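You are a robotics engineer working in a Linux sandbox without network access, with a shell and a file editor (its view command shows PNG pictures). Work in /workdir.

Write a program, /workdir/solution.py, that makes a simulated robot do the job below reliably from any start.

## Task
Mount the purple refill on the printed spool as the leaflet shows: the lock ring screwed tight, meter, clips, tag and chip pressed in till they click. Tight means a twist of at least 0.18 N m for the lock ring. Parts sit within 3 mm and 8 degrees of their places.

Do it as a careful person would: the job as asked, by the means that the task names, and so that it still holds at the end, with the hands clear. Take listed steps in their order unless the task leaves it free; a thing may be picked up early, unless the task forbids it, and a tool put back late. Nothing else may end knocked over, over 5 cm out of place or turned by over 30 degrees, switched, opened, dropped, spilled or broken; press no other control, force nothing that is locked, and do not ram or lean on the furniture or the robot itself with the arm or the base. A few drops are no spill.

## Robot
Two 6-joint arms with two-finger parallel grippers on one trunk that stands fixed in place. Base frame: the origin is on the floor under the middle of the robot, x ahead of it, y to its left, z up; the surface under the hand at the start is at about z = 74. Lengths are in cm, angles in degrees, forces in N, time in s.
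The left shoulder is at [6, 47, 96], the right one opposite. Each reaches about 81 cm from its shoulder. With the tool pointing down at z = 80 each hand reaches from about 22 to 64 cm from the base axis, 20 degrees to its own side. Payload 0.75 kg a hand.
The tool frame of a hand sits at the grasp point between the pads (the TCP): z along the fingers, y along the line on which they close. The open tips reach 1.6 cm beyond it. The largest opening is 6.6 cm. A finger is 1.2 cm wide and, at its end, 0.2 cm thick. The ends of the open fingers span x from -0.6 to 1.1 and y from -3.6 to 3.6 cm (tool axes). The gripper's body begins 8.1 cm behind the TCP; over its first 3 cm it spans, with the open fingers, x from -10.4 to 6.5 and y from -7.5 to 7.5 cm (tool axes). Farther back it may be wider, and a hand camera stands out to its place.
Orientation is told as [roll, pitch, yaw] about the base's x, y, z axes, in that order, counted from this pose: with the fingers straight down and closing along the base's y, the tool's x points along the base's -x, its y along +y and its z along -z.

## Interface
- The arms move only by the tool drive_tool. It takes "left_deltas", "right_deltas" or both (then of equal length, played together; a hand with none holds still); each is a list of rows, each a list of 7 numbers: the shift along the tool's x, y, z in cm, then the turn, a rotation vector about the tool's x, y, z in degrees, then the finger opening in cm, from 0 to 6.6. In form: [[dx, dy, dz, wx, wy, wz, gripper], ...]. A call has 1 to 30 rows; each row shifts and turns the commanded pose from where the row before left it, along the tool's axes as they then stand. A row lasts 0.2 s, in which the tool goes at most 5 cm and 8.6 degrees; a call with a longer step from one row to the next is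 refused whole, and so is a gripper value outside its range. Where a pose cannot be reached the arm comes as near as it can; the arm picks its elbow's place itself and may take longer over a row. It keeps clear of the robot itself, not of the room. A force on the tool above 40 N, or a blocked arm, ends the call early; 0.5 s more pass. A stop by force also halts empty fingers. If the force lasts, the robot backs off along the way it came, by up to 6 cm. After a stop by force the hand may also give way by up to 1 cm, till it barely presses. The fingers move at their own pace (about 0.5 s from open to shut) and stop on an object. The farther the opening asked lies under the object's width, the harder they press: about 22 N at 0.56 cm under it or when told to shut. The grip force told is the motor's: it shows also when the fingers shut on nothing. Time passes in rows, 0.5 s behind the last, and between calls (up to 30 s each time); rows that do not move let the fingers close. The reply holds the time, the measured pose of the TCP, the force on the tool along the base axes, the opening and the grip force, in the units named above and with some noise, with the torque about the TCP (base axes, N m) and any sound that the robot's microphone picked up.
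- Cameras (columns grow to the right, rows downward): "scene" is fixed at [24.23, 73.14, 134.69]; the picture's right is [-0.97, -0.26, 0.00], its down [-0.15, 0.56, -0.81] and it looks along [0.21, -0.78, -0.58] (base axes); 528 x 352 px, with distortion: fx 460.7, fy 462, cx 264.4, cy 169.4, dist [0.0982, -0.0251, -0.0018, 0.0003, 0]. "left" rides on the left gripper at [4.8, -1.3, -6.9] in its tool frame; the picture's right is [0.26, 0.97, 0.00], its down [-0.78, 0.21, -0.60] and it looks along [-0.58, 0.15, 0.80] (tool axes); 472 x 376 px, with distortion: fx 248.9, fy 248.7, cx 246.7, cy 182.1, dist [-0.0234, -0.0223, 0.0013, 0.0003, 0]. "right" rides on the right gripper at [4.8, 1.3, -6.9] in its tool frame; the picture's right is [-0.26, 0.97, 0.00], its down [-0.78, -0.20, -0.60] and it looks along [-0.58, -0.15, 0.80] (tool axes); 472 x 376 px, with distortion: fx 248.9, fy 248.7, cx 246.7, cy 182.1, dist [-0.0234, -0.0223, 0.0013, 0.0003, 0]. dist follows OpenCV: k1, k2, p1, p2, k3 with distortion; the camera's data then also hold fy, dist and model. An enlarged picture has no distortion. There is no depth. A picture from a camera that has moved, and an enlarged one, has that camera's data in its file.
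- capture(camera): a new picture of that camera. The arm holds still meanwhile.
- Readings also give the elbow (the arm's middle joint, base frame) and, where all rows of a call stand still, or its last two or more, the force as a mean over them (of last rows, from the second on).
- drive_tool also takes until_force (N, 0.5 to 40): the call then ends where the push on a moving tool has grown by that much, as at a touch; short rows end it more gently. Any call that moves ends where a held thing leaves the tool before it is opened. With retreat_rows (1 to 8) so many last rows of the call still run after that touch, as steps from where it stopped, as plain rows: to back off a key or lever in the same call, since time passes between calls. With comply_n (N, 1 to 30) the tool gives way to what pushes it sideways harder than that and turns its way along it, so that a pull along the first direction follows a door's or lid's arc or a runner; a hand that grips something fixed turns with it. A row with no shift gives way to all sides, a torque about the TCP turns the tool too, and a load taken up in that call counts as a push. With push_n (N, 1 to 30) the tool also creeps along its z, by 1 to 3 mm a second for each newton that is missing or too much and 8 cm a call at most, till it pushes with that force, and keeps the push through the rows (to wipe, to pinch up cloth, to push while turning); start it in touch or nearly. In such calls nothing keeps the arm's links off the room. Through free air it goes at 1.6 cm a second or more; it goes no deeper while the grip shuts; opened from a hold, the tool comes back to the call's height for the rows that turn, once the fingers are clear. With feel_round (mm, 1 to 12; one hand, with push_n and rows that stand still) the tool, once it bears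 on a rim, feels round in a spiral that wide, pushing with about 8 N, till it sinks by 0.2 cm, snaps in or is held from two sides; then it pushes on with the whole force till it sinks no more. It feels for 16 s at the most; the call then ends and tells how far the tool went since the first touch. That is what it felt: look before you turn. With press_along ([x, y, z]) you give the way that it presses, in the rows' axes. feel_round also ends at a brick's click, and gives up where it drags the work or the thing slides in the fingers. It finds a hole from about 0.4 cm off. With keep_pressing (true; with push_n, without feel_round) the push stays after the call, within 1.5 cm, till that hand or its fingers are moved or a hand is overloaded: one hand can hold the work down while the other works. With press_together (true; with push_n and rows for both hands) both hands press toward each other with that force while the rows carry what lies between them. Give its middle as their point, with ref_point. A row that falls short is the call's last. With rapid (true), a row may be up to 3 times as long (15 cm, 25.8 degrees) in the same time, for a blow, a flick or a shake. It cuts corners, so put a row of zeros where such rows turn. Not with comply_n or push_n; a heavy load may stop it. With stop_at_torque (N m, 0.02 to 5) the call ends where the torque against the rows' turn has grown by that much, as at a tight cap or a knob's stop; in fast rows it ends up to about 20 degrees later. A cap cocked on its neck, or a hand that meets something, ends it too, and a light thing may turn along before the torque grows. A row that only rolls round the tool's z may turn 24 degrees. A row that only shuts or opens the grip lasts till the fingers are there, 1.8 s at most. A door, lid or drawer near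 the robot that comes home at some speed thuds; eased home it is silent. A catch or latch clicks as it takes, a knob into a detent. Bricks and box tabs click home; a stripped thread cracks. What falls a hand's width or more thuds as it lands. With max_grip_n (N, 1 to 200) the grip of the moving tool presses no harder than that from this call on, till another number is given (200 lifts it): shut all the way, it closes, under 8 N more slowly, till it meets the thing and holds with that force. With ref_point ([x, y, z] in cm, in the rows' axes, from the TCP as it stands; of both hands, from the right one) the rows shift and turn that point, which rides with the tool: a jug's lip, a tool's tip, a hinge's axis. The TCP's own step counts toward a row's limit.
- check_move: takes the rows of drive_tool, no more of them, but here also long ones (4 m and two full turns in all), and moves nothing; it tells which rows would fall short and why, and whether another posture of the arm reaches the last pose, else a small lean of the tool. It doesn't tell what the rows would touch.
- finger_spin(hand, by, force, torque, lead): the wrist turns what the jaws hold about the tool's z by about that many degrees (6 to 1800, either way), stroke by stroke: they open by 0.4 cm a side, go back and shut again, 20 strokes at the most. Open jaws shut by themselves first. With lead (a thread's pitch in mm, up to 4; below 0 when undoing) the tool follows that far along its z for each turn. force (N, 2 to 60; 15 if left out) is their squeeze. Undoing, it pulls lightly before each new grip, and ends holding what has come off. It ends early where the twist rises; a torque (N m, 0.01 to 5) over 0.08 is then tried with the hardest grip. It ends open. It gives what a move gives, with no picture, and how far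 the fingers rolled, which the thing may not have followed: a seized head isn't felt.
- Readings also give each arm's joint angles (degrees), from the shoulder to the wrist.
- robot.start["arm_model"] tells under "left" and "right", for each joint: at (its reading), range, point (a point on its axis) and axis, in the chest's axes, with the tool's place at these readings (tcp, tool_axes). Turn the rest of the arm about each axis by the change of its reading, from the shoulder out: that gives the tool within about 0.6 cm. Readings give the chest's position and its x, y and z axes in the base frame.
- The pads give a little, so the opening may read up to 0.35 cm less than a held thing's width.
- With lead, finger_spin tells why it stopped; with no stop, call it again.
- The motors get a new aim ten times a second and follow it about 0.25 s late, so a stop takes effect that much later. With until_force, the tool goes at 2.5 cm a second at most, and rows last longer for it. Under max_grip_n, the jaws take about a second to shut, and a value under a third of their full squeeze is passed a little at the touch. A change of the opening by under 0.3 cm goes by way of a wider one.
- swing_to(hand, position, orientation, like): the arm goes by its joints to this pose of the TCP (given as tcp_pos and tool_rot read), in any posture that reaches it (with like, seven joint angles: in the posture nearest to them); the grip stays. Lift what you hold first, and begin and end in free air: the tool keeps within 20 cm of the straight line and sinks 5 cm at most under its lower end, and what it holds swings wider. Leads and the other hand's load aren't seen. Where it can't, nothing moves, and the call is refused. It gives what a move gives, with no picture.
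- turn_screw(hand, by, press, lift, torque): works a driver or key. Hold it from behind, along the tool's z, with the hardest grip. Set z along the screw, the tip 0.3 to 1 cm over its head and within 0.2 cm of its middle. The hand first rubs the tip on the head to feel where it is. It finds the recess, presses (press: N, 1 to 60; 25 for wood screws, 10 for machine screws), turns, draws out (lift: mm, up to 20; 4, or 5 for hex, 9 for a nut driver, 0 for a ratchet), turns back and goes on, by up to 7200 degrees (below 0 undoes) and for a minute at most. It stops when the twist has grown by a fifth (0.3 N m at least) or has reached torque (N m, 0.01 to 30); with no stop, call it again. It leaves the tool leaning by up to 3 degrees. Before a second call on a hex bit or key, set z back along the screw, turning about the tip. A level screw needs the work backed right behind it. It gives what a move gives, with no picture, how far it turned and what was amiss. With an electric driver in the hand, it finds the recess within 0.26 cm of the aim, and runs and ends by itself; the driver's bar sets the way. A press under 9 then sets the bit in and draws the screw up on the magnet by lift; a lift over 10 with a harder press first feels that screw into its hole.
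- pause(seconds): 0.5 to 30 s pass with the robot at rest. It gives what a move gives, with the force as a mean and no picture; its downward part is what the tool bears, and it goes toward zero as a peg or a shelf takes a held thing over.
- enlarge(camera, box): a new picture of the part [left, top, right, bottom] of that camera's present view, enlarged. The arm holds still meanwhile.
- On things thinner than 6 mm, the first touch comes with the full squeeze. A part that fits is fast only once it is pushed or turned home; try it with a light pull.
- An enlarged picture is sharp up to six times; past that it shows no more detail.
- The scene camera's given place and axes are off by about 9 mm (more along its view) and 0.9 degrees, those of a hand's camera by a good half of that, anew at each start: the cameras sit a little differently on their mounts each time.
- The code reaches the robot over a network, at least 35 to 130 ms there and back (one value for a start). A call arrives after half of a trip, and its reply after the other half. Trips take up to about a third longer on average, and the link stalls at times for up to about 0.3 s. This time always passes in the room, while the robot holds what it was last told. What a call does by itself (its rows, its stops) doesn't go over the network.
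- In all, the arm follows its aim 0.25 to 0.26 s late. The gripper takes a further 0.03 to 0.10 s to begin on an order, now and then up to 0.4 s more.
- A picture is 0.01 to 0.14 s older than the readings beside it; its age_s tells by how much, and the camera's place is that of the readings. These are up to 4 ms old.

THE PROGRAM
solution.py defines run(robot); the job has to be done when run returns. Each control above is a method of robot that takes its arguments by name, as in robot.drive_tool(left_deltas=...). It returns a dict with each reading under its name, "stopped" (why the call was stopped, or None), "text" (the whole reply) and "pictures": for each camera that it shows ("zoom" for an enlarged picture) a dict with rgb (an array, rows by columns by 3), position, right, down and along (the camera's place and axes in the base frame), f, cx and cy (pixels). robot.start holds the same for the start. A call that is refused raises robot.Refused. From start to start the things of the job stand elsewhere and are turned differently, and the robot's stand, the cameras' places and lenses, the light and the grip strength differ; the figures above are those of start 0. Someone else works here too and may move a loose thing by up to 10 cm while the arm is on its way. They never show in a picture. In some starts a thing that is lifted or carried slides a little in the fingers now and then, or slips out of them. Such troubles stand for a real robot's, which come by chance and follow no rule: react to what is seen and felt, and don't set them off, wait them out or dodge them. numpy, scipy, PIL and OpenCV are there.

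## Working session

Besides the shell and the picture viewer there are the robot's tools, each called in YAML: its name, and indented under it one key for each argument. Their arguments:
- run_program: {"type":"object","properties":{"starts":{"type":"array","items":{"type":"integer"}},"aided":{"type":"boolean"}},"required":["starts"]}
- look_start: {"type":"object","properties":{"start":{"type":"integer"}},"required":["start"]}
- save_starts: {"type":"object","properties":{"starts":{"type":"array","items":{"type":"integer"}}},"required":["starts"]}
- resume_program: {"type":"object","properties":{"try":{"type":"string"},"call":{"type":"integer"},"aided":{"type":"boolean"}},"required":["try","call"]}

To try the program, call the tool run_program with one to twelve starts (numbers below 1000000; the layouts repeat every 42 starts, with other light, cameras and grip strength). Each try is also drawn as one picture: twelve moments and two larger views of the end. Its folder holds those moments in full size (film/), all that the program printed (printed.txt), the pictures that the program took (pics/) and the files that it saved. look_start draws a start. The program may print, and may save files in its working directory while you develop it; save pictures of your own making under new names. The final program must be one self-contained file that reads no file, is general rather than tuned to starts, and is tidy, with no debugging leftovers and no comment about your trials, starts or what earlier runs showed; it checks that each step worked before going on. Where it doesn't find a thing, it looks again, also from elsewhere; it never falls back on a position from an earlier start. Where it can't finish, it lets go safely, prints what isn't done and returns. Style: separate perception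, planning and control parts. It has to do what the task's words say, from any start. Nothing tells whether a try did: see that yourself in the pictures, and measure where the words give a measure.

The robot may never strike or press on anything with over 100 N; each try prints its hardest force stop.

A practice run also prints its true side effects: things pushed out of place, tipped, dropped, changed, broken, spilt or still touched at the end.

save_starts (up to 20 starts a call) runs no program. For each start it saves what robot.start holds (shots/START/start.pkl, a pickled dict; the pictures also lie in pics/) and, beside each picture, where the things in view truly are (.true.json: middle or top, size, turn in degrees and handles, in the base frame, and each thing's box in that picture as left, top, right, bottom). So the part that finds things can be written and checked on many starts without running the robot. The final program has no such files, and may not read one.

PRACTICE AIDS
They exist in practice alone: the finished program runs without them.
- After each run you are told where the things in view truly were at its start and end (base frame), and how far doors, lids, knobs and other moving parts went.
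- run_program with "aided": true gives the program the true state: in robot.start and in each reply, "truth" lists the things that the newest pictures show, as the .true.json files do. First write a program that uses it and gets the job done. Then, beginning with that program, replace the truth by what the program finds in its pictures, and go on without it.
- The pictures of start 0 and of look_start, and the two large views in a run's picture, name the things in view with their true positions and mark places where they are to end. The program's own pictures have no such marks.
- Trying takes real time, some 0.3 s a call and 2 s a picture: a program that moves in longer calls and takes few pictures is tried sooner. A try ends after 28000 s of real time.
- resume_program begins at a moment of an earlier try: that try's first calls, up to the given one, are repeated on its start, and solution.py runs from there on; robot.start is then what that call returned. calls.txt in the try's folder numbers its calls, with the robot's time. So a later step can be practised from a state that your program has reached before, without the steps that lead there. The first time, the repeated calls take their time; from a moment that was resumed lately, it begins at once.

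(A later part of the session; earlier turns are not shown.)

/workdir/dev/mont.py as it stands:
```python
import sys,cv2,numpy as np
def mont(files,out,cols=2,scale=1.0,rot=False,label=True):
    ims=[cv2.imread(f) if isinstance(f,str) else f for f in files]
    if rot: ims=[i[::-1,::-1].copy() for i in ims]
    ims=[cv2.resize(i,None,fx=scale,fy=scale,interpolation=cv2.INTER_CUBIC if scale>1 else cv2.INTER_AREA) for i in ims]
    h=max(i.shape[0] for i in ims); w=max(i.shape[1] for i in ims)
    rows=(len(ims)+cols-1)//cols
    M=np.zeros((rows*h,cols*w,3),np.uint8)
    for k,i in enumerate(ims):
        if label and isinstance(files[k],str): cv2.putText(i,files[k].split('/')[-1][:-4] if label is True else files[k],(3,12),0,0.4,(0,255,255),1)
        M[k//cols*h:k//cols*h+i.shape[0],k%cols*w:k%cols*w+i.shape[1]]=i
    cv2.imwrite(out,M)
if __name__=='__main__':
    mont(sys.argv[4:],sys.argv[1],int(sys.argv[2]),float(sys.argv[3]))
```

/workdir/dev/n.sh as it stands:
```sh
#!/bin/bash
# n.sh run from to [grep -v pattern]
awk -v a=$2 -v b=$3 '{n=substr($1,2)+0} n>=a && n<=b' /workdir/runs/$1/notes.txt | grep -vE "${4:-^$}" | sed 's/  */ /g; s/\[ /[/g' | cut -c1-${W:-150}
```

run_program:
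  starts: [2,12,4,6,8,11,14,16,17,18,19,20]
  aided: true

```text
start 2: the program ran to its end; ended at 801 s after 542 calls; force stops 0; side effects: none; picture: runs/029_start2/film.png
truly, at the start (base frame, cm): spool hub middle [39.0, 1.2, 77.5], turned -90.0 degrees; refill coil middle [47.7, 21.0, 76.1], turned 34.0 degrees; spool flange middle [47.2, -16.8, 74.6], turned 4.0 degrees; desiccant pod middle [32.9, -17.7, 76.8], turned -81.0 degrees; lock ring middle [24.0, -6.0, 74.6], turned -111.0 degrees; humidity meter middle [27.1, 12.8, 74.8], turned 82.0 degrees; filament clip middle [27.3, 19.8, 74.6], turned 164.0 degrees; filament clip middle [32.5, 21.8, 74.6], turned 42.0 degrees; material tag middle [24.5, -20.2, 74.6], turned -111.0 degrees; colour chip middle [55.1, -4.9, 74.6], turned 128.0 degrees; blue pulley middle [37.0, 33.0, 74.8], turned 90.0 degrees; folded blue t-shirt middle [55.0, -44.8, 77.1], turned -89.0 degrees; leaflet middle [71.5, 0.4, 87.3], turned -78.0 degrees; folded blue t-shirt middle [55.8, -44.3, 75.0], turned -91.0 degrees; brown mailer right inner wall middle [32.3, 42.9, 74.1], turned to -0.0 degrees (shut 90.0, open 0.0)
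truly, at the end (base frame, cm): spool hub middle [36.2, 5.7, 77.5], turned 7.0 degrees; refill coil middle [36.2, 5.6, 76.5], turned 73.0 degrees; spool flange middle [36.2, 5.7, 79.2], turned 7.0 degrees; desiccant pod middle [36.0, 5.7, 77.2], turned -59.0 degrees; lock ring middle [36.2, 5.7, 80.4], turned -162.0 degrees; humidity meter middle [36.2, 5.7, 81.2], turned 7.0 degrees; filament clip middle [29.9, 4.9, 79.7], turned -173.0 degrees; filament clip middle [42.4, 6.5, 79.7], turned 7.0 degrees; material tag middle [36.7, 1.1, 79.6], turned -173.0 degrees; colour chip middle [35.6, 10.2, 79.6], turned -171.0 degrees; brown mailer right inner wall middle [32.3, 42.9, 74.1], turned to -0.0 degrees (shut 90.0, open 0.0); blue pulley middle [37.0, 33.0, 74.8], turned 90.0 degrees; brown mailer right wall top middle [32.3, 46.2, 74.1], turned to -0.0 degrees (shut 90.0, open 0.0); brown mailer right outer wall middle [32.3, 49.6, 74.1], turned to -0.0 degrees (shut 90.0, open 0.0); brown mailer right front ear middle [24.2, 50.8, 74.1], turned to -0.0 degrees (shut 90.0, open 0.0); brown mailer right back ear middle [40.3, 50.8, 74.1], turned to 0.0 degrees (shut 90.0, open 0.0)
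truly, parts that move: brown mailer right inner wall turns from 90 (shut) to 0 (open) degrees: -0 at the start, -0 to -0 on the way, -0 at the end; brown mailer right wall top turns from 90 (shut) to 0 (open) degrees: -0 at the start, -0 to -0 on the way, -0 at the end; brown mailer right outer wall turns from 90 (shut) to 0 (open) degrees: -0 at the start, -0 to -0 on the way, -0 at the end; brown mailer right back ear turns from 90 (shut) to 0 (open) degrees: 0 at the start, 0 to 0 on the way, 0 at the end; brown mailer right front ear turns from 90 (shut) to 0 (open) degrees: -0 at the start, -0 to -0 on the way, -0 at the end; brown mailer right lid wing turns from 90 (shut) to 0 (open) degrees: 0 at the start, 0 to 0 on the way, 0 at the end
#542 The refill is mounted.
t=801 calls=542

start 12: the program ran to its end; ended at 1703 s after 1277 calls; force stops 0; side effects: none; picture: runs/029_start12/film.png
truly, at the start (base frame, cm): spool hub middle [51.7, 5.7, 77.5], turned -4.0 degrees; refill coil middle [48.8, 21.9, 76.1], turned -96.0 degrees; spool flange middle [35.7, -25.1, 74.6], turned 85.0 degrees; desiccant pod middle [30.0, 4.2, 76.8], turned -7.0 degrees; lock ring middle [38.5, 1.1, 74.6], turned -119.0 degrees; humidity meter middle [37.6, 19.9, 74.8], turned -42.0 degrees; filament clip middle [53.6, -22.6, 74.6], turned 106.0 degrees; filament clip middle [28.2, 28.7, 74.6], turned -4.0 degrees; material tag middle [38.0, 8.9, 74.6], turned -63.0 degrees; colour chip middle [33.7, -14.2, 74.6], turned 50.0 degrees; blue pulley middle [42.0, 33.0, 74.8], turned 90.0 degrees; brown mailer right inner wall middle [37.3, 42.9, 74.1], turned to -0.0 degrees (shut 90.0, open 0.0); folded blue t-shirt middle [60.0, -44.8, 77.1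], turned -89.0 degrees; folded blue t-shirt middle [60.8, -44.3, 75.0], turned -91.0 degrees; brown mailer right wall top middle [37.3, 46.2, 74.1], turned to -0.0 degrees (shut 90.0, open 0.0)
truly, at the end (base frame, cm): spool hub middle [37.0, -4.0, 77.5], turned -30.0 degrees; refill coil middle [36.9, -4.0, 76.5], turned -170.0 degrees; spool flange middle [37.0, -4.0, 79.2], turned -29.0 degrees; desiccant pod middle [30.0, 4.2, 76.8], turned -7.0 degrees; lock ring middle [46.2, -16.0, 74.6], turned -135.0 degrees; humidity meter middle [37.6, 19.9, 74.8], turned -42.0 degrees; filament clip middle [53.6, -22.6, 74.6], turned 106.0 degrees; filament clip middle [28.2, 28.7, 74.6], turned -4.0 degrees; material tag middle [38.0, 8.9, 74.6], turned -63.0 degrees; colour chip middle [33.7, -14.2, 74.6], turned 50.0 degrees; brown mailer right inner wall middle [37.3, 42.9, 74.1], turned to -0.0 degrees (shut 90.0, open 0.0); brown mailer right wall top middle [37.3, 46.2, 74.1], turned to -0.0 degrees (shut 90.0, open 0.0); brown mailer right front ear middle [29.2, 50.8, 74.1], turned to -0.0 degrees (shut 90.0, open 0.0); blue pulley middle [42.0, 33.0, 74.8], turned 90.0 degrees; brown mailer right outer wall middle [37.3, 49.6, 74.1], turned to -0.0 degrees (shut 90.0, open 0.0); brown mailer right back ear middle [45.3, 50.8, 74.1], turned to 0.0 degrees (shut 90.0, open 0.0)
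truly, parts that move: brown mailer right inner wall turns from 90 (shut) to 0 (open) degrees: -0 at the start, -0 to -0 on the way, -0 at the end; brown mailer right wall top turns from 90 (shut) to 0 (open) degrees: -0 at the start, -0 to -0 on the way, -0 at the end; brown mailer right outer wall turns from 90 (shut) to 0 (open) degrees: -0 at the start, -0 to -0 on the way, -0 at the end; brown mailer right back ear turns from 90 (shut) to 0 (open) degrees: 0 at the start, 0 to 0 on the way, 0 at the end; brown mailer right front ear turns from 90 (shut) to 0 (open) degrees: -0 at the start, -0 to -0 on the way, -0 at the end; brown mailer right lid wing turns from 90 (shut) to 0 (open) degrees: 0 at the start, 0 to 0 on the way, 0 at the end
#298 Trouble with the flange: the hub is not where it was.
#500 Trouble with the flange: the coil is nowhere to be seen.
#704 Trouble with the flange: the coil is nowhere to be seen.
#868 Trouble with the flange: the coil is nowhere to be seen.
#1070 Trouble with the flange: the coil is nowhere to be seen.
#1276 Trouble with the flange: the coil is nowhere to be seen.
#1277 Not done: the flange, the lock ring, screwing the lock ring tight, the pod, the meter, the clip, the clip, the tag, the chip.
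t=1703 calls=1277

start 4: the program ran to its end; ended at 848 s after 615 calls; force stops 0; side effects: none; picture: runs/029_start4/film.png
truly, at the start (base frame, cm): spool hub middle [52.5, 16.9, 77.5], turned -90.0 degrees; refill coil middle [51.1, 33.9, 76.1], turned -160.0 degrees; spool flange middle [57.6, -0.8, 74.6], turned -107.0 degrees; desiccant pod middle [38.3, 33.5, 76.8], turned -91.0 degrees; lock ring middle [33.2, 6.5, 74.6], turned -92.0 degrees; humidity meter middle [63.5, 33.2, 74.8], turned 172.0 degrees; filament clip middle [40.7, 3.3, 74.6], turned -19.0 degrees; filament clip middle [45.7, -8.3, 74.6], turned -63.0 degrees; material tag middle [42.2, 14.6, 74.6], turned -136.0 degrees; colour chip middle [42.2, 22.8, 74.6], turned 136.0 degrees; blue pulley middle [47.0, 48.0, 74.8], turned 90.0 degrees; brown mailer right inner wall middle [42.3, 57.9, 74.1], turned to -0.0 degrees (shut 90.0, open 0.0); brown mailer right wall top middle [42.3, 61.2, 74.1], turned to -0.0 degrees (shut 90.0, open 0.0); folded blue t-shirt middle [65.0, -29.8, 77.1], turned -89.0 degrees
truly, at the end (base frame, cm): spool hub middle [51.9, 19.8, 77.5], turned 92.0 degrees; refill coil middle [51.9, 19.9, 76.5], turned 52.0 degrees; spool flange middle [51.9, 19.8, 79.2], turned 92.0 degrees; desiccant pod middle [52.0, 19.7, 77.2], turned -119.0 degrees; lock ring middle [51.9, 19.8, 80.4], turned 130.0 degrees; humidity meter middle [51.9, 19.8, 81.2], turned 92.0 degrees; filament clip middle [51.6, 26.1, 79.7], turned -89.0 degrees; filament clip middle [52.1, 13.5, 79.7], turned 92.0 degrees; material tag middle [56.5, 20.0, 79.6], turned -88.0 degrees; colour chip middle [47.3, 19.6, 79.6], turned -178.0 degrees; blue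 pulley middle [47.0, 48.0, 74.8], turned 90.0 degrees; brown mailer right inner wall middle [42.3, 57.9, 74.1], turned to -0.0 degrees (shut 90.0, open 0.0); brown mailer right wall top middle [42.3, 61.2, 74.1], turned to -0.0 degrees (shut 90.0, open 0.0); brown mailer right front ear middle [34.2, 65.8, 74.1], turned to -0.0 degrees (shut 90.0, open 0.0); brown mailer right outer wall middle [42.3, 64.6, 74.1], turned to -0.0 degrees (shut 90.0, open 0.0); brown mailer right back ear middle [50.3, 65.8, 74.1], turned to 0.0 degrees (shut 90.0, open 0.0)
truly, parts that move: brown mailer right inner wall turns from 90 (shut) to 0 (open) degrees: -0 at the start, -0 to -0 on the way, -0 at the end; brown mailer right wall top turns from 90 (shut) to 0 (open) degrees: -0 at the start, -0 to -0 on the way, -0 at the end; brown mailer right back ear turns from 90 (shut) to 0 (open) degrees: 0 at the start, 0 to 0 on the way, 0 at the end; brown mailer right outer wall turns from 90 (shut) to 0 (open) degrees: -0 at the start, -0 to -0 on the way, -0 at the end; brown mailer right front ear turns from 90 (shut) to 0 (open) degrees: -0 at the start, -0 to -0 on the way, -0 at the end; brown mailer right lid wing turns from 90 (shut) to 0 (open) degrees: 0 at the start, 0 to 0 on the way, 0 at the end
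#615 The refill is mounted.
t=848 calls=615

start 6: the program ran to its end; ended at 834 s after 636 calls; force stops 0; side effects: none; picture: runs/029_start6/film.png
truly, at the start (base frame, cm): spool hub middle [51.4, 11.8, 77.5], turned -84.0 degrees; refill coil middle [48.7, 30.4, 76.1], turned 139.0 degrees; spool flange middle [49.5, -8.9, 74.6], turned -134.0 degrees; desiccant pod middle [31.0, 19.7, 76.8], turned 84.0 degrees; lock ring middle [30.4, 12.6, 74.6], turned -99.0 degrees; humidity meter middle [29.8, 33.8, 74.8], turned -127.0 degrees; filament clip middle [39.8, 5.7, 74.6], turned 156.0 degrees; filament clip middle [25.8, 19.7, 74.6], turned 156.0 degrees; material tag middle [32.6, 2.2, 74.6], turned -30.0 degrees; colour chip middle [32.2, -11.8, 74.6], turned -14.0 degrees; blue pulley middle [42.0, 43.0, 74.8], turned 90.0 degrees; folded blue t-shirt middle [60.0, -34.8, 77.1], turned -89.0 degrees
truly, at the end (base frame, cm): spool hub middle [43.1, 17.8, 77.5], turned -112.0 degrees; refill coil middle [43.0, 17.8, 76.5], turned 103.0 degrees; spool flange middle [43.1, 17.8, 79.2], turned -112.0 degrees; desiccant pod middle [43.0, 17.8, 77.2], turned 123.0 degrees; lock ring middle [43.1, 17.8, 80.4], turned -107.0 degrees; humidity meter middle [43.1, 17.8, 81.2], turned -112.0 degrees; filament clip middle [40.7, 12.0, 79.7], turned -112.0 degrees; filament clip middle [45.4, 23.7, 79.7], turned 67.0 degrees; material tag middle [38.8, 19.5, 79.6], turned 68.0 degrees; colour chip middle [47.4, 16.1, 79.6], turned 68.0 degrees; blue pulley middle [42.0, 43.0, 74.8], turned 90.0 degrees; brown mailer right inner wall middle [37.3, 52.9, 74.1], turned to -0.0 degrees (shut 90.0, open 0.0); brown mailer right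 wall top middle [37.3, 56.2, 74.1], turned to -0.0 degrees (shut 90.0, open 0.0); brown mailer right front ear middle [29.2, 60.8, 74.1], turned to -0.0 degrees (shut 90.0, open 0.0); brown mailer right outer wall middle [37.3, 59.6, 74.1], turned to -0.0 degrees (shut 90.0, open 0.0); brown mailer right back ear middle [45.4, 60.8, 74.1], turned to 0.0 degrees (shut 90.0, open 0.0)
truly, parts that move: brown mailer right inner wall turns from 90 (shut) to 0 (open) degrees: -0 at the start, -0 to -0 on the way, -0 at the end; brown mailer right wall top turns from 90 (shut) to 0 (open) degrees: -0 at the start, -0 to -0 on the way, -0 at the end; brown mailer right back ear turns from 90 (shut) to 0 (open) degrees: 0 at the start, 0 to 0 on the way, 0 at the end; brown mailer right outer wall turns from 90 (shut) to 0 (open) degrees: -0 at the start, -0 to -0 on the way, -0 at the end; brown mailer right front ear turns from 90 (shut) to 0 (open) degrees: -0 at the start, -0 to -0 on the way, -0 at the end
#414 Trouble with the meter: the meter is not where it was.
#636 The refill is mounted.
t=834 calls=636

start 8: the program ran to its end; ended at 998 s after 655 calls; force stops 0; side effects: none; picture: runs/029_start8/film.png
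truly, at the start (base frame, cm): spool hub middle [48.7, -3.1, 77.5], turned 90.0 degrees; refill coil middle [57.2, 17.1, 76.1], turned -82.0 degrees; spool flange middle [57.9, -19.8, 74.6], turned 97.0 degrees; desiccant pod middle [42.4, 24.6, 76.8], turned -114.0 degrees; lock ring middle [34.4, -12.0, 74.6], turned -91.0 degrees; humidity meter middle [40.9, 14.4, 74.8], turned -47.0 degrees; filament clip middle [33.9, -5.9, 74.6], turned -61.0 degrees; filament clip middle [34.9, 16.7, 74.6], turned 61.0 degrees; material tag middle [33.8, -1.1, 74.6], turned 18.0 degrees; colour chip middle [45.1, -15.9, 74.6], turned 48.0 degrees; blue pulley middle [47.0, 33.0, 74.8], turned 90.0 degrees; folded blue t-shirt middle [65.0, -44.8, 77.1], turned -89.0 degrees; folded blue t-shirt middle [65.8, -44.3, 75.0], turned -91.0 degrees; brown mailer right inner wall middle [42.3, 42.9, 74.1], turned to -0.0 degrees (shut 90.0, open 0.0)
truly, at the end (base frame, cm): spool hub middle [37.6, 5.2, 77.5], turned -169.0 degrees; refill coil middle [37.5, 5.1, 76.5], turned -56.0 degrees; spool flange middle [37.6, 5.2, 79.2], turned -169.0 degrees; desiccant pod middle [37.6, 5.1, 77.2], turned -73.0 degrees; lock ring middle [37.6, 5.2, 80.4], turned 18.0 degrees; humidity meter middle [37.6, 5.2, 81.2], turned 10.0 degrees; filament clip middle [31.4, 4.0, 79.7], turned 13.0 degrees; filament clip middle [43.8, 6.3, 79.7], turned 11.0 degrees; material tag middle [36.7, 9.7, 79.6], turned 11.0 degrees; colour chip middle [38.4, 0.6, 79.6], turned 101.0 degrees; brown mailer right front ear middle [34.2, 50.8, 74.1], turned to -0.0 degrees (shut 90.0, open 0.0); brown mailer right inner wall middle [42.3, 42.9, 74.1], turned to -0.0 degrees (shut 90.0, open 0.0);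 brown mailer right wall top middle [42.3, 46.2, 74.1], turned to -0.0 degrees (shut 90.0, open 0.0); brown mailer right outer wall middle [42.3, 49.6, 74.1], turned to -0.0 degrees (shut 90.0, open 0.0); blue pulley middle [47.0, 33.0, 74.8], turned 90.0 degrees; brown mailer front wall middle [34.1, 61.5, 74.1], turned to 0.0 degrees (shut 90.0, open 0.0)
truly, parts that move: brown mailer right inner wall turns from 90 (shut) to 0 (open) degrees: -0 at the start, -0 to -0 on the way, -0 at the end; brown mailer right wall top turns from 90 (shut) to 0 (open) degrees: -0 at the start, -0 to -0 on the way, -0 at the end; brown mailer right outer wall turns from 90 (shut) to 0 (open) degrees: -0 at the start, -0 to -0 on the way, -0 at the end; brown mailer right front ear turns from 90 (shut) to 0 (open) degrees: -0 at the start, -0 to -0 on the way, -0 at the end; brown mailer right back ear turns from 90 (shut) to 0 (open) degrees: 0 at the start, 0 to 0 on the way, 0 at the end; brown mailer front wall turns from 90 (shut) to 0 (open) degrees: 0 at the start, 0 to 0 on the way, 0 at the end
#206 Trouble with the flange: the flange is not where it was.
#655 The refill is mounted.
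t=998 calls=655

start 11: the program ran to its end; ended at 781 s after 567 calls; force stops 0; side effects: none; picture: runs/029_start11/film.png
truly, at the start (base frame, cm): spool hub middle [51.4, 16.4, 77.5], turned -68.0 degrees; refill coil middle [47.1, 35.8, 76.1], turned 155.0 degrees; spool flange middle [45.4, -2.5, 74.6], turned 5.0 degrees; desiccant pod middle [33.7, 29.3, 76.8], turned -56.0 degrees; lock ring middle [32.3, 8.4, 74.6], turned -111.0 degrees; humidity meter middle [33.5, 18.3, 74.8], turned -12.0 degrees; filament clip middle [25.7, 12.4, 74.6], turned 147.0 degrees; filament clip middle [27.0, -0.4, 74.6], turned -107.0 degrees; material tag middle [32.2, 1.5, 74.6], turned 39.0 degrees; colour chip middle [34.6, -3.7, 74.6], turned -60.0 degrees; blue pulley middle [42.0, 48.0, 74.8], turned 90.0 degrees; folded blue t-shirt middle [60.0, -29.8, 77.1], turned -89.0 degrees; folded blue t-shirt middle [60.8, -29.3, 75.0], turned -91.0 degrees
truly, at the end (base frame, cm): spool hub middle [45.4, 21.2, 77.5], turned -110.0 degrees; refill coil middle [45.4, 21.3, 76.5], turned 60.0 degrees; spool flange middle [45.4, 21.2, 79.2], turned -111.0 degrees; desiccant pod middle [45.4, 21.1, 77.2], turned -46.0 degrees; lock ring middle [45.4, 21.2, 80.4], turned 140.0 degrees; humidity meter middle [45.4, 21.2, 81.2], turned 69.0 degrees; filament clip middle [43.2, 15.3, 79.7], turned 69.0 degrees; filament clip middle [47.6, 27.1, 79.7], turned -110.0 degrees; material tag middle [41.1, 22.8, 79.6], turned 69.0 degrees; colour chip middle [49.7, 19.6, 79.6], turned -21.0 degrees; blue pulley middle [42.0, 48.0, 74.8], turned 90.0 degrees; brown mailer right inner wall middle [37.3, 57.9, 74.1], turned to -0.0 degrees (shut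 90.0, open 0.0); brown mailer right wall top middle [37.3, 61.2, 74.1], turned to -0.0 degrees (shut 90.0, open 0.0); brown mailer right front ear middle [29.2, 65.8, 74.1], turned to -0.0 degrees (shut 90.0, open 0.0); brown mailer right outer wall middle [37.3, 64.6, 74.1], turned to -0.0 degrees (shut 90.0, open 0.0); folded blue t-shirt middle [60.0, -29.8, 77.1], turned -89.0 degrees
truly, parts that move: brown mailer right inner wall turns from 90 (shut) to 0 (open) degrees: -0 at the start, -0 to -0 on the way, -0 at the end; brown mailer right wall top turns from 90 (shut) to 0 (open) degrees: -0 at the start, -0 to -0 on the way, -0 at the end; brown mailer right outer wall turns from 90 (shut) to 0 (open) degrees: -0 at the start, -0 to -0 on the way, -0 at the end; brown mailer right back ear turns from 90 (shut) to 0 (open) degrees: 0 at the start, 0 to 0 on the way, 0 at the end; brown mailer right front ear turns from 90 (shut) to 0 (open) degrees: -0 at the start, -0 to -0 on the way, -0 at the end; brown mailer right lid wing turns from 90 (shut) to 0 (open) degrees: 0 at the start, 0 to 0 on the way, 0 at the end
#567 The refill is mounted.
t=781 calls=567

start 14: the program ran to its end; ended at 855 s after 595 calls; force stops 0; side effects: none; picture: runs/029_start14/film.png
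truly, at the start (base frame, cm): spool hub middle [48.3, 0.2, 77.5], turned -85.0 degrees; refill coil middle [50.9, 17.3, 76.1], turned 81.0 degrees; spool flange middle [44.9, -16.8, 74.6], turned -89.0 degrees; desiccant pod middle [27.3, 5.6, 76.8], turned -19.0 degrees; lock ring middle [28.8, -2.7, 74.6], turned -94.0 degrees; humidity meter middle [34.1, 18.3, 74.8], turned -39.0 degrees; filament clip middle [41.2, 21.6, 74.6], turned 96.0 degrees; filament clip middle [37.8, 7.2, 74.6], turned -26.0 degrees; material tag middle [31.3, -15.9, 74.6], turned 46.0 degrees; colour chip middle [31.4, -9.6, 74.6], turned 142.0 degrees; blue pulley middle [42.0, 33.0, 74.8], turned 90.0 degrees
truly, at the end (base frame, cm): spool hub middle [38.6, 4.0, 77.5], turned -3.0 degrees; refill coil middle [38.5, 4.0, 76.5], turned 122.0 degrees; spool flange middle [38.6, 4.0, 79.2], turned -3.0 degrees; desiccant pod middle [38.5, 4.0, 77.2], turned -82.0 degrees; lock ring middle [38.6, 4.0, 80.4], turned -26.0 degrees; humidity meter middle [38.6, 4.0, 81.2], turned -3.0 degrees; filament clip middle [32.3, 4.3, 79.7], turned -4.0 degrees; filament clip middle [44.9, 3.6, 79.7], turned -3.0 degrees; material tag middle [38.3, -0.6, 79.6], turned -2.0 degrees; colour chip middle [38.8, 8.6, 79.6], turned 86.0 degrees; brown mailer right inner wall middle [37.3, 42.9, 74.1], turned to -0.0 degrees (shut 90.0, open 0.0); brown mailer right front ear middle [29.2, 50.8, 74.1], turned to -0.0 degrees (shut 90.0, open 0.0); brown mailer right wall top middle [37.3, 46.2, 74.1], turned to -0.0 degrees (shut 90.0, open 0.0); blue pulley middle [42.0, 33.0, 74.8], turned 90.0 degrees; brown mailer right outer wall middle [37.3, 49.6, 74.1], turned to -0.0 degrees (shut 90.0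, open 0.0); brown mailer right back ear middle [45.4, 50.8, 74.1], turned to 0.0 degrees (shut 90.0, open 0.0)
truly, parts that move: brown mailer right inner wall turns from 90 (shut) to 0 (open) degrees: -0 at the start, -0 to -0 on the way, -0 at the end; brown mailer right wall top turns from 90 (shut) to 0 (open) degrees: -0 at the start, -0 to -0 on the way, -0 at the end; brown mailer right outer wall turns from 90 (shut) to 0 (open) degrees: -0 at the start, -0 to -0 on the way, -0 at the end; brown mailer right back ear turns from 90 (shut) to 0 (open) degrees: 0 at the start, 0 to 0 on the way, 0 at the end; brown mailer right front ear turns from 90 (shut) to 0 (open) degrees: -0 at the start, -0 to -0 on the way, -0 at the end
#595 The refill is mounted.
t=855 calls=595

start 16: the program ran to its end; ended at 768 s after 585 calls; force stops 0; side effects: none; picture: runs/029_start16/film.png
truly, at the start (base frame, cm): spool hub middle [47.5, 11.2, 77.5], turned -88.0 degrees; refill coil middle [52.6, 30.5, 76.1], turned -114.0 degrees; spool flange middle [48.7, -6.3, 74.6], turned 81.0 degrees; desiccant pod middle [38.8, 28.0, 76.8], turned -55.0 degrees; lock ring middle [29.5, 2.4, 74.6], turned -77.0 degrees; humidity meter middle [30.0, 25.9, 74.8], turned 92.0 degrees; filament clip middle [26.9, -5.5, 74.6], turned -8.0 degrees; filament clip middle [32.5, 33.5, 74.6], turned 126.0 degrees; material tag middle [31.4, -9.2, 74.6], turned 166.0 degrees; colour chip middle [36.8, -6.8, 74.6], turned -29.0 degrees; blue pulley middle [42.0, 43.0, 74.8], turned 90.0 degrees
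truly, at the end (base frame, cm): spool hub middle [37.1, 15.2, 77.5], turned 73.0 degrees; refill coil middle [37.1, 15.2, 76.5], turned 18.0 degrees; spool flange middle [37.1, 15.2, 79.2], turned 73.0 degrees; desiccant pod middle [37.0, 15.3, 77.2], turned -72.0 degrees; lock ring middle [37.1, 15.2, 80.4], turned 81.0 degrees; humidity meter middle [37.1, 15.2, 81.2], turned 72.0 degrees; filament clip middle [35.2, 9.2, 79.7], turned 71.0 degrees; filament clip middle [39.0, 21.2, 79.7], turned 72.0 degrees; material tag middle [41.5, 13.8, 79.6], turned -107.0 degrees; colour chip middle [32.7, 16.5, 79.6], turned -18.0 degrees; blue pulley middle [42.0, 43.0, 74.8], turned 90.0 degrees; brown mailer right inner wall middle [37.3, 52.9, 74.1], turned to -0.0 degrees (shut 90.0, open 0.0); brown mailer right wall top middle [37.3, 56.2, 74.1], turned to -0.0 degrees (shut 90.0, open 0.0); brown mailer right front ear middle [29.2, 60.8, 74.1], turned to -0.0 degrees (shut 90.0, open 0.0); brown mailer right outer wall middle [37.3, 59.6, 74.1], turned to -0.0 degrees (shut 90.0, open 0.0); brown mailer right back ear middle [45.3, 60.8, 74.1], turned to 0.0 degrees (shut 90.0, open 0.0)
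truly, parts that move: brown mailer right inner wall turns from 90 (shut) to 0 (open) degrees: -0 at the start, -0 to -0 on the way, -0 at the end; brown mailer right wall top turns from 90 (shut) to 0 (open) degrees: -0 at the start, -0 to -0 on the way, -0 at the end; brown mailer right outer wall turns from 90 (shut) to 0 (open) degrees: -0 at the start, -0 to -0 on the way, -0 at the end; brown mailer right back ear turns from 90 (shut) to 0 (open) degrees: 0 at the start, 0 to 0 on the way, 0 at the end; brown mailer right front ear turns from 90 (shut) to 0 (open) degrees: -0 at the start, -0 to -0 on the way, -0 at the end; brown mailer right lid wing turns from 90 (shut) to 0 (open) degrees: 0 at the start, 0 to 0 on the way, 0 at the end
#585 The refill is mounted.
t=768 calls=585

start 17: the program ran to its end; ended at 823 s after 623 calls; force stops 0; side effects: none; picture: runs/029_start17/film.png
truly, at the start (base frame, cm): spool hub middle [51.6, 17.1, 77.5], turned 178.0 degrees; refill coil middle [49.8, 34.5, 76.1], turned -76.0 degrees; spool flange middle [54.4, 0.1, 74.6], turned -12.0 degrees; desiccant pod middle [34.1, 26.6, 76.8], turned 101.0 degrees; lock ring middle [36.2, -2.6, 74.6], turned -89.0 degrees; humidity meter middle [36.5, 18.5, 74.8], turned 111.0 degrees; filament clip middle [29.2, 0.2, 74.6], turned 106.0 degrees; filament clip middle [25.7, 7.9, 74.6], turned 22.0 degrees; material tag middle [41.8, 20.6, 74.6], turned 88.0 degrees; colour chip middle [26.1, 19.2, 74.6], turned -5.0 degrees
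truly, at the end (base frame, cm): spool hub middle [51.5, 18.8, 77.5], turned -124.0 degrees; refill coil middle [51.6, 18.9, 76.5], turned -95.0 degrees; spool flange middle [51.5, 18.8, 79.2], turned -124.0 degrees; desiccant pod middle [51.4, 18.9, 77.2], turned 36.0 degrees; lock ring middle [51.5, 18.8, 80.4], turned -28.0 degrees; humidity meter middle [51.5, 18.8, 81.2], turned 55.0 degrees; filament clip middle [48.0, 13.6, 79.7], turned 55.0 degrees; filament clip middle [55.1, 24.0, 79.7], turned 55.0 degrees; material tag middle [47.7, 21.4, 79.6], turned 56.0 degrees; colour chip middle [55.3, 16.2, 79.6], turned -34.0 degrees; blue pulley middle [42.0, 48.0, 74.8], turned 90.0 degrees; brown mailer right inner wall middle [37.3, 57.9, 74.1], turned to -0.0 degrees (shut 90.0, open 0.0); brown mailer right wall top middle [37.3, 61.2, 74.1], turned to -0.0 degrees (shut 90.0, open 0.0); brown mailer right front ear middle [29.2, 65.8, 74.1], turned to -0.0 degrees (shut 90.0, open 0.0); brown mailer right outer wall middle [37.3, 64.6, 74.1], turned to -0.0 degrees (shut 90.0, open 0.0); folded blue t-shirt middle [60.0, -29.8, 77.1], turned -89.0 degrees
truly, parts that move: brown mailer right inner wall turns from 90 (shut) to 0 (open) degrees: -0 at the start, -0 to -0 on the way, -0 at the end; brown mailer right wall top turns from 90 (shut) to 0 (open) degrees: -0 at the start, -0 to -0 on the way, -0 at the end; brown mailer right lid wing turns from 90 (shut) to 0 (open) degrees: 0 at the start, 0 to 0 on the way, 0 at the end; brown mailer right back ear turns from 90 (shut) to 0 (open) degrees: 0 at the start, 0 to 0 on the way, 0 at the end; brown mailer right outer wall turns from 90 (shut) to 0 (open) degrees: -0 at the start, -0 to -0 on the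 way, -0 at the end; brown mailer right front ear turns from 90 (shut) to 0 (open) degrees: -0 at the start, -0 to -0 on the way, -0 at the end
#177 Trouble with the flange: the hub is not where it was.
#623 The refill is mounted.
t=823 calls=623

start 18: the program ran to its end; ended at 916 s after 651 calls; force stops 0; side effects: none; picture: runs/029_start18/film.png
truly, at the start (base frame, cm): spool hub middle [53.6, 2.1, 77.5], turned -96.0 degrees; refill coil middle [50.3, 20.2, 76.1], turned 42.0 degrees; spool flange middle [54.3, -18.1, 74.6], turned -67.0 degrees; desiccant pod middle [31.6, 11.1, 76.8], turned 70.0 degrees; lock ring middle [36.6, -1.1, 74.6], turned -87.0 degrees; humidity meter middle [31.9, 23.1, 74.8], turned 28.0 degrees; filament clip middle [38.3, 9.8, 74.6], turned -52.0 degrees; filament clip middle [32.9, -24.2, 74.6], turned 97.0 degrees; material tag middle [40.0, -15.1, 74.6], turned -155.0 degrees; colour chip middle [41.4, -22.8, 74.6], turned -137.0 degrees; blue pulley middle [47.0, 33.0, 74.8], turned 90.0 degrees
truly, at the end (base frame, cm): spool hub middle [35.4, -3.4, 77.5], turned 87.0 degrees; refill coil middle [35.3, -3.4, 76.5], turned 145.0 degrees; spool flange middle [35.4, -3.4, 79.2], turned 87.0 degrees; desiccant pod middle [35.4, -3.5, 77.2], turned 55.0 degrees; lock ring middle [35.4, -3.4, 80.4], turned 108.0 degrees; humidity meter middle [35.4, -3.4, 81.2], turned 86.0 degrees; filament clip middle [35.7, 2.9, 79.7], turned -94.0 degrees; filament clip middle [35.0, -9.7, 79.7], turned 86.0 degrees; material tag middle [40.0, -3.7, 79.6], turned 88.0 degrees; colour chip middle [30.8, -3.1, 79.6], turned 177.0 degrees; brown mailer right front ear middle [34.2, 50.8, 74.1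], turned to -0.0 degrees (shut 90.0, open 0.0); brown mailer right inner wall middle [42.3, 42.9, 74.1], turned to -0.0 degrees (shut 90.0, open 0.0); brown mailer right wall top middle [42.3, 46.2, 74.1], turned to -0.0 degrees (shut 90.0, open 0.0); brown mailer right outer wall middle [42.3, 49.6, 74.1], turned to -0.0 degrees (shut 90.0, open 0.0); blue pulley middle [47.0, 33.0, 74.8], turned 90.0 degrees; brown mailer front wall middle [34.1, 61.5, 74.1], turned to 0.0 degrees (shut 90.0, open 0.0)
truly, parts that move: brown mailer right inner wall turns from 90 (shut) to 0 (open) degrees: -0 at the start, -0 to -0 on the way, -0 at the end; brown mailer right wall top turns from 90 (shut) to 0 (open) degrees: -0 at the start, -0 to -0 on the way, -0 at the end; brown mailer right outer wall turns from 90 (shut) to 0 (open) degrees: -0 at the start, -0 to -0 on the way, -0 at the end; brown mailer right front ear turns from 90 (shut) to 0 (open) degrees: -0 at the start, -0 to -0 on the way, -0 at the end; brown mailer right lid wing turns from 90 (shut) to 0 (open) degrees: 0 at the start, 0 to 0 on the way, 0 at the end; brown mailer front wall turns from 90 (shut) to 0 (open) degrees: 0 at the start, 0 to 0 on the way, 0 at the end; brown mailer right back ear turns from 90 (shut) to 0 (open) degrees: 0 at the start, 0 to 0 on the way, 0 at the end
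#390 Trouble with the pod: the pod is not where it was.
#651 The refill is mounted.
t=916 calls=651

start 19: the program ran to its end; ended at 854 s after 643 calls; force stops 0; side effects: none; picture: runs/029_start19/film.png
truly, at the start (base frame, cm): spool hub middle [44.7, 10.4, 77.5], turned 87.0 degrees; refill coil middle [49.2, 27.4, 76.1], turned 21.0 degrees; spool flange middle [48.0, -7.5, 74.6], turned -65.0 degrees; desiccant pod middle [29.7, -11.7, 76.8], turned 41.0 degrees; lock ring middle [30.4, 1.1, 74.6], turned -117.0 degrees; humidity meter middle [31.1, 30.9, 74.8], turned -160.0 degrees; filament clip middle [57.0, 8.6, 74.6], turned -54.0 degrees; filament clip middle [32.7, 43.6, 74.6], turned -62.0 degrees; material tag middle [26.1, 20.2, 74.6], turned -48.0 degrees; colour chip middle [32.0, -5.3, 74.6], turned -171.0 degrees; blue pulley middle [42.0, 43.0, 74.8], turned 90.0 degrees; brown mailer right inner wall middle [37.3, 52.9, 74.1], turned to -0.0 degrees (shut 90.0, open 0.0); brown mailer right wall top middle [37.3, 56.2, 74.1], turned to -0.0 degrees (shut 90.0, open 0.0); leaflet middle [72.2, 14.7, 87.3], turned -84.0 degrees; brown mailer right outer wall middle [37.3, 59.6, 74.1], turned to -0.0 degrees (shut 90.0, open 0.0); brown mailer right back ear middle [45.4, 60.8, 74.1], turned to 0.0 degrees (shut 90.0, open 0.0)
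truly, at the end (base frame, cm): spool hub middle [37.4, 15.6, 77.5], turned 156.0 degrees; refill coil middle [37.4, 15.7, 76.5], turned 28.0 degrees; spool flange middle [37.4, 15.6, 79.2], turned 156.0 degrees; lock ring middle [37.4, 15.6, 80.4], turned -156.0 degrees; humidity meter middle [37.4, 15.6, 81.2], turned 155.0 degrees; filament clip middle [43.2, 13.0, 79.7], turned -24.0 degrees; filament clip middle [31.7, 18.2, 79.7], turned -25.0 degrees; material tag middle [39.3, 19.8, 79.6], turned 155.0 degrees; colour chip middle [35.5, 11.4, 79.6], turned 155.0 degrees; blue pulley middle [42.0, 43.0, 74.8], turned 90.0 degrees; brown mailer right inner wall middle [37.3, 52.9, 74.1], turned to -0.0 degrees (shut 90.0, open 0.0); brown mailer right wall top middle [37.3, 56.2, 74.1], turned to -0.0 degrees (shut 90.0, open 0.0); brown mailer right front ear middle [29.2, 60.8, 74.1], turned to -0.0 degrees (shut 90.0, open 0.0); brown mailer right outer wall middle [37.3, 59.6, 74.1], turned to -0.0 degrees (shut 90.0, open 0.0); brown mailer right back ear middle [45.4, 60.8, 74.1], turned to 0.0 degrees (shut 90.0, open 0.0); folded blue t-shirt middle [60.0, -34.8, 77.1], turned -89.0 degrees
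truly, parts that move: brown mailer right inner wall turns from 90 (shut) to 0 (open) degrees: -0 at the start, -0 to -0 on the way, -0 at the end; brown mailer right wall top turns from 90 (shut) to 0 (open) degrees: -0 at the start, -0 to -0 on the way, -0 at the end; brown mailer right outer wall turns from 90 (shut) to 0 (open) degrees: -0 at the start, -0 to -0 on the way, -0 at the end; brown mailer right back ear turns from 90 (shut) to 0 (open) degrees: 0 at the start, 0 to 0 on the way, 0 at the end; brown mailer right front ear turns from 90 (shut) to 0 (open) degrees: -0 at the start, -0 to -0 on the way, -0 at the end; brown mailer right lid wing turns from 90 (shut) to 0 (open) degrees: 0 at the start, 0 to 0 on the way, 0 at the end
#447 Trouble with the meter: the meter is not where it was.
#643 The refill is mounted.
t=854 calls=643

start 20: the program ran to its end; ended at 1027 s after 742 calls; force stops 0; side effects: none; picture: runs/029_start20/film.png
truly, at the start (base frame, cm): spool hub middle [50.5, 10.7, 77.5], turned 174.0 degrees; refill coil middle [35.0, 9.9, 76.1], turned 97.0 degrees; spool flange middle [55.9, -15.1, 74.6], turned -94.0 degrees; desiccant pod middle [39.3, 39.7, 76.8], turned -168.0 degrees; lock ring middle [37.5, -7.9, 74.6], turned -128.0 degrees; humidity meter middle [41.6, 30.8, 74.8], turned 1.0 degrees; filament clip middle [59.7, -4.1, 74.6], turned -127.0 degrees; filament clip middle [45.6, -2.6, 74.6], turned -142.0 degrees; material tag middle [62.0, 13.6, 74.6], turned -21.0 degrees; colour chip middle [37.0, -17.7, 74.6], turned 73.0 degrees; blue pulley middle [47.0, 38.0, 74.8], turned 90.0 degrees
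truly, at the end (base frame, cm): spool hub middle [47.9, 22.9, 77.5], turned -116.0 degrees; refill coil middle [47.9, 22.9, 76.5], turned 176.0 degrees; spool flange middle [47.9, 23.0, 79.2], turned -116.0 degrees; desiccant pod middle [48.1, 22.9, 77.2], turned -148.0 degrees; lock ring middle [47.9, 22.9, 80.4], turned -64.0 degrees; humidity meter middle [47.9, 22.9, 81.2], turned 64.0 degrees; filament clip middle [45.2, 17.3, 79.7], turned -117.0 degrees; material tag middle [43.8, 25.0, 79.6], turned 64.0 degrees; colour chip middle [52.1, 20.9, 79.6], turned 155.0 degrees; brown mailer right inner wall middle [42.3, 47.9, 74.1], turned to -0.0 degrees (shut 90.0, open 0.0); blue pulley middle [47.0, 38.0, 74.8], turned 90.0 degrees; brown mailer right front ear middle [34.2, 55.8, 74.1], turned to -0.0 degrees (shut 90.0, open 0.0); brown mailer right wall top middle [42.3, 51.2, 74.1], turned to -0.0 degrees (shut 90.0, open 0.0); brown mailer right outer wall middle [42.3, 54.6, 74.1], turned to -0.0 degrees (shut 90.0, open 0.0); brown mailer right back ear middle [50.3, 55.8, 74.1], turned to 0.0 degrees (shut 90.0, open 0.0); brown mailer front wall middle [34.1, 66.5, 74.1], turned to 0.0 degrees (shut 90.0, open 0.0)
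truly, parts that move: brown mailer right inner wall turns from 90 (shut) to 0 (open) degrees: -0 at the start, -0 to -0 on the way, -0 at the end; brown mailer right wall top turns from 90 (shut) to 0 (open) degrees: -0 at the start, -0 to -0 on the way, -0 at the end; brown mailer right outer wall turns from 90 (shut) to 0 (open) degrees: -0 at the start, -0 to -0 on the way, -0 at the end; brown mailer right front ear turns from 90 (shut) to 0 (open) degrees: -0 at the start, -0 to -0 on the way, -0 at the end; brown mailer right back ear turns from 90 (shut) to 0 (open) degrees: 0 at the start, 0 to 0 on the way, 0 at the end; brown mailer right lid wing turns from 90 (shut) to 0 (open) degrees: 0 at the start, 0 to 0 on the way, 0 at the end; brown mailer front wall turns from 90 (shut) to 0 (open) degrees: 0 at the start, 0 to 0 on the way, 0 at the end
#210 Trouble with the flange: the hub is not where it was.
#742 The refill is mounted.
t=1027 calls=742
```

```bash
cd /workdir; dev/n.sh 029_start12 270 305 'descend|identify'; echo; dev/n.sh 029_start17 160 180 'descend|identify'; echo; dev/n.sh 029_start20 195 212 'descend|identify'
```

```text
#270 lower 6.20 -> 6.27 [0.08 0.03 -0.18 -0.05 -0.12] F[0.4 0. -0.6]
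#273 lower 3.80 -> 3.93 [-0.02 -0.13 -0.19 -0.05 -0.03] F[1.1 -0.5 -0.5]
#273 slide_on True
#277 locate hub s0.77 c0.42 (37.08 -4.04 73.99 y-29.6 l0.1) T[0.08 -0.04 -0.01 y0 tilt0]
#278 check_seat coil s0.72 c0.70 (36.95 -4.12 74.28 y-74.6 l0.6) [-0.13 -0.08 -0.07 0.32 0.45 -0. ] T[0.07 -0.13 -0.12 y0 tilt0]
#278 PRINT Done: the coil.
#278 STEP the flange t=336
#278 survey 
#281 take flange right final=True w=5.75 from (35.51 -25.05 76.10 y130.0 l0.0) to (37.28 -3.99 80.59 y15.4 l0.1) t=339
#283 locate flange s0.72 c1.00 (35.61 -25.10 74.04 y84.8 l0.3) T[-0.09 -0.01 0.04 y-0 tilt0]
#286 locate flange s0.65 c0.84 (35.54 -25.20 74.08 y84.9 l0.2) T[-0.16 -0.10 0.08 y-0 tilt0]
#289 grab opening 5.63/5.75
#290 check_hold flange s0.58 c0.71 (35.62 -25.15 74.09 y84.9 l0.2) [0.02 -0. 0.01 -0.1 -0.14 0.07] T[-0.18 -0.05 0.09 y-0 tilt0] open 5.63
#292 check_hold flange s0.67 c0.71 (35.61 -25.17 76.02 y84.8 l0.4) [0. -0. 0. 0.09 -0.02 -0.09] T[-0.20 -0.07 0.12 y-0 tilt0] open 5.63
#297 check_hold flange s0.65 c0.70 (36.93 -3.77 82.97 y-29.2 l2.0) [-0.01 -0. 0.01 0.04 0.05 0.01] T[-0.05 0.02 0.27 y-0 tilt2] open 5.63
#298 locate hub s0.32 c0.19 (36.95 -3.91 74.02 y-29.6 l0.0) T[-0.05 0.09 0.02 y0 tilt0]
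#298 PRINT Trouble with the flange: the hub is not where it was.
#300 survey 

#162 locate flange s0.90 c1.00 (44.22 34.13 74.02 y-89.7 l0.1) T[-0.18 0.03 0.02 y0 tilt0]
#165 locate flange s0.83 c0.86 (44.22 34.13 73.98 y-89.8 l0.1) T[-0.18 0.03 -0.02 y0 tilt0]
#168 grab opening 5.60/5.75
#169 check_hold flange s0.85 c0.76 (44.23 33.98 74.02 y-89.9 l0.1) [0.01 -0.01 0.04 -0.05 -0.04 -0.18] T[-0.17 0.08 0.02 y0 tilt0] open 5.60
#171 check_hold flange s0.83 c0.76 (44.07 34.04 75.86 y-90.0 l0.4) [-0. 0. 0.01 -0.04 0.01 -0.01] T[-0.12 0.04 0.06 y-0 tilt1] open 5.60
#176 check_hold flange s0.77 c0.76 (51.53 17.13 83.05 y179.8 l1.8) [-0. 0. -0. -0.07 -0.01 0.04] T[-0.08 0.02 0.35 y-0 tilt2] open 5.60
#177 locate hub s0.27 c0.17 (51.42 17.18 73.95 y178.0 l0.0) T[-0.18 0.08 -0.05 y0 tilt0]
#177 PRINT Trouble with the flange: the hub is not where it was.
#177 put_down (40.00 35.00 73.99 y179.8 l0.0)
#180 check_hold flange s0.83 c0.76 (39.88 34.81 75.67 y179.7 l0.4) [-0. -0. -0. 0.06 -0.05 -0.03] T[-0.12 -0.09 0.17 y-0 tilt1] open 5.60

#196 locate flange s0.80 c0.85 (38.19 5.96 74.07 y-90.2 l0.2) T[0.19 0.27 0.07 y1 tilt0]
#200 grab opening 5.60/5.75
#201 check_hold flange s0.77 c0.75 (38.21 5.95 74.15 y-90.4 l0.2) [0.02 -0.02 0.09 0.07 0.04 -0.18] T[0.21 0.25 0.05 y1 tilt0] open 5.60
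#203 check_hold flange s0.73 c0.75 (38.14 6.03 75.81 y-90.3 l0.3) [-0. -0. 0.01 -0. 0. -0. ] T[0.15 0.33 0.11 y1 tilt0] open 5.60
#209 check_hold flange s0.72 c0.75 (47.89 21.02 82.98 y-179.6 l0.4) [-0.01 0.01 -0. -0.03 -0.05 0.03] T[-0.11 0.42 0.08 y0 tilt0] open 5.60
#210 locate hub s0.26 c0.17 (47.89 21.08 73.98 y-180.0 l0.0) T[-0.01 0.49 -0.02 y0 tilt0]
#210 PRINT Trouble with the flange: the hub is not where it was.
#210 put_down (37.00 6.00 74.00 y-179.6 l0.0)
```

```bash
cd /workdir && for r in runs/029_*; do echo -n "${r#runs/029_}: "; awk '/take /{c=$3} (c=="flange"||c=="coil") && /(follow|locate) hub/{printf "%s%s%s/%s ", $1, substr($2,1,1), $4, $5} (c=="flange"||c=="coil") && /slide_on/{printf "%s ", $3}' $r/notes.txt | cut -c1-220; echo; done | grep -v '^$'; python dev/mont.py /tmp/m.png 2 1.15 runs/029_start12/o/0298_locate_hub.jpg runs/029_start17/o/0177_locate_hub.jpg runs/029_start20/o/0210_locate_hub.jpg runs/028_start2/o/0160_locate_hub.jpg
```

```text
start11: #133ls0.74/c0.52 #140fs0.31/c0.24 True #149ls0.84/c0.41 #171ls0.81/c0.13 #175fs0.65/c0.16 True #189fs0.62/c0.29 
start12: #257ls0.87/c0.46 #264fs0.82/c0.12 True #277ls0.77/c0.42 #298ls0.32/c0.19 
start14: #157ls0.84/c0.35 #164fs0.65/c0.23 True #173ls0.83/c0.42 #195ls0.52/c0.12 #199fs0.54/c0.13 True #211fs0.78/c0.34 
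start16: #126ls0.84/c0.41 #134fs0.39/c0.19 True #143ls0.88/c0.41 #188ls0.61/c0.19 #192fs0.47/c0.19 True #204fs0.77/c0.31 
start17: #113ls0.82/c0.45 #121fs0.47/c0.16 True #131ls0.71/c0.41 #177ls0.27/c0.17 #212ls0.72/c0.41 #231ls0.48/c0.15 #235fs0.59/c0.20 True #250fs0.83/c0.34 
start18: #168ls0.90/c0.23 #174fs0.42/c0.15 True #186ls0.81/c0.42 #208ls0.65/c0.15 #212fs0.52/c0.15 True #227fs0.76/c0.33 
start19: #125ls0.75/c0.55 #133fs0.37/c0.19 True #144ls0.75/c0.41 #191ls0.75/c0.14 #195fs0.21/c0.16 True #207fs0.76/c0.29 
start2: #119ls0.74/c0.43 #124fs0.28/c0.17 True #134ls0.69/c0.41 #156ls0.46/c0.14 #159fs0.40/c0.14 True #174fs0.84/c0.34 
start20: #141ls0.69/c0.45 #149fs0.25/c0.16 True #161ls0.73/c0.41 #210ls0.26/c0.17 #248ls0.69/c0.41 #269ls0.39/c0.17 #272fs0.31/c0.24 True #285fs0.67/c0.29 
start4: #136ls0.75/c0.52 #144fs0.24/c0.22 True #155ls0.79/c0.41 #203ls0.78/c0.10 #207fs0.43/c0.16 True #220fs0.69/c0.29 
start6: #122ls0.74/c0.42 #130fs0.53/c0.18 True #141ls0.78/c0.41 #189ls0.67/c0.15 #193fs0.68/c0.18 True #207fs0.76/c0.33 
start8: #176ls0.83/c0.42 #184fs0.36/c0.15 True #195ls0.84/c0.41 #240ls0.80/c0.41 #261ls0.55/c0.15 #264fs0.65/c0.15 True #279fs0.73/c0.34 
```

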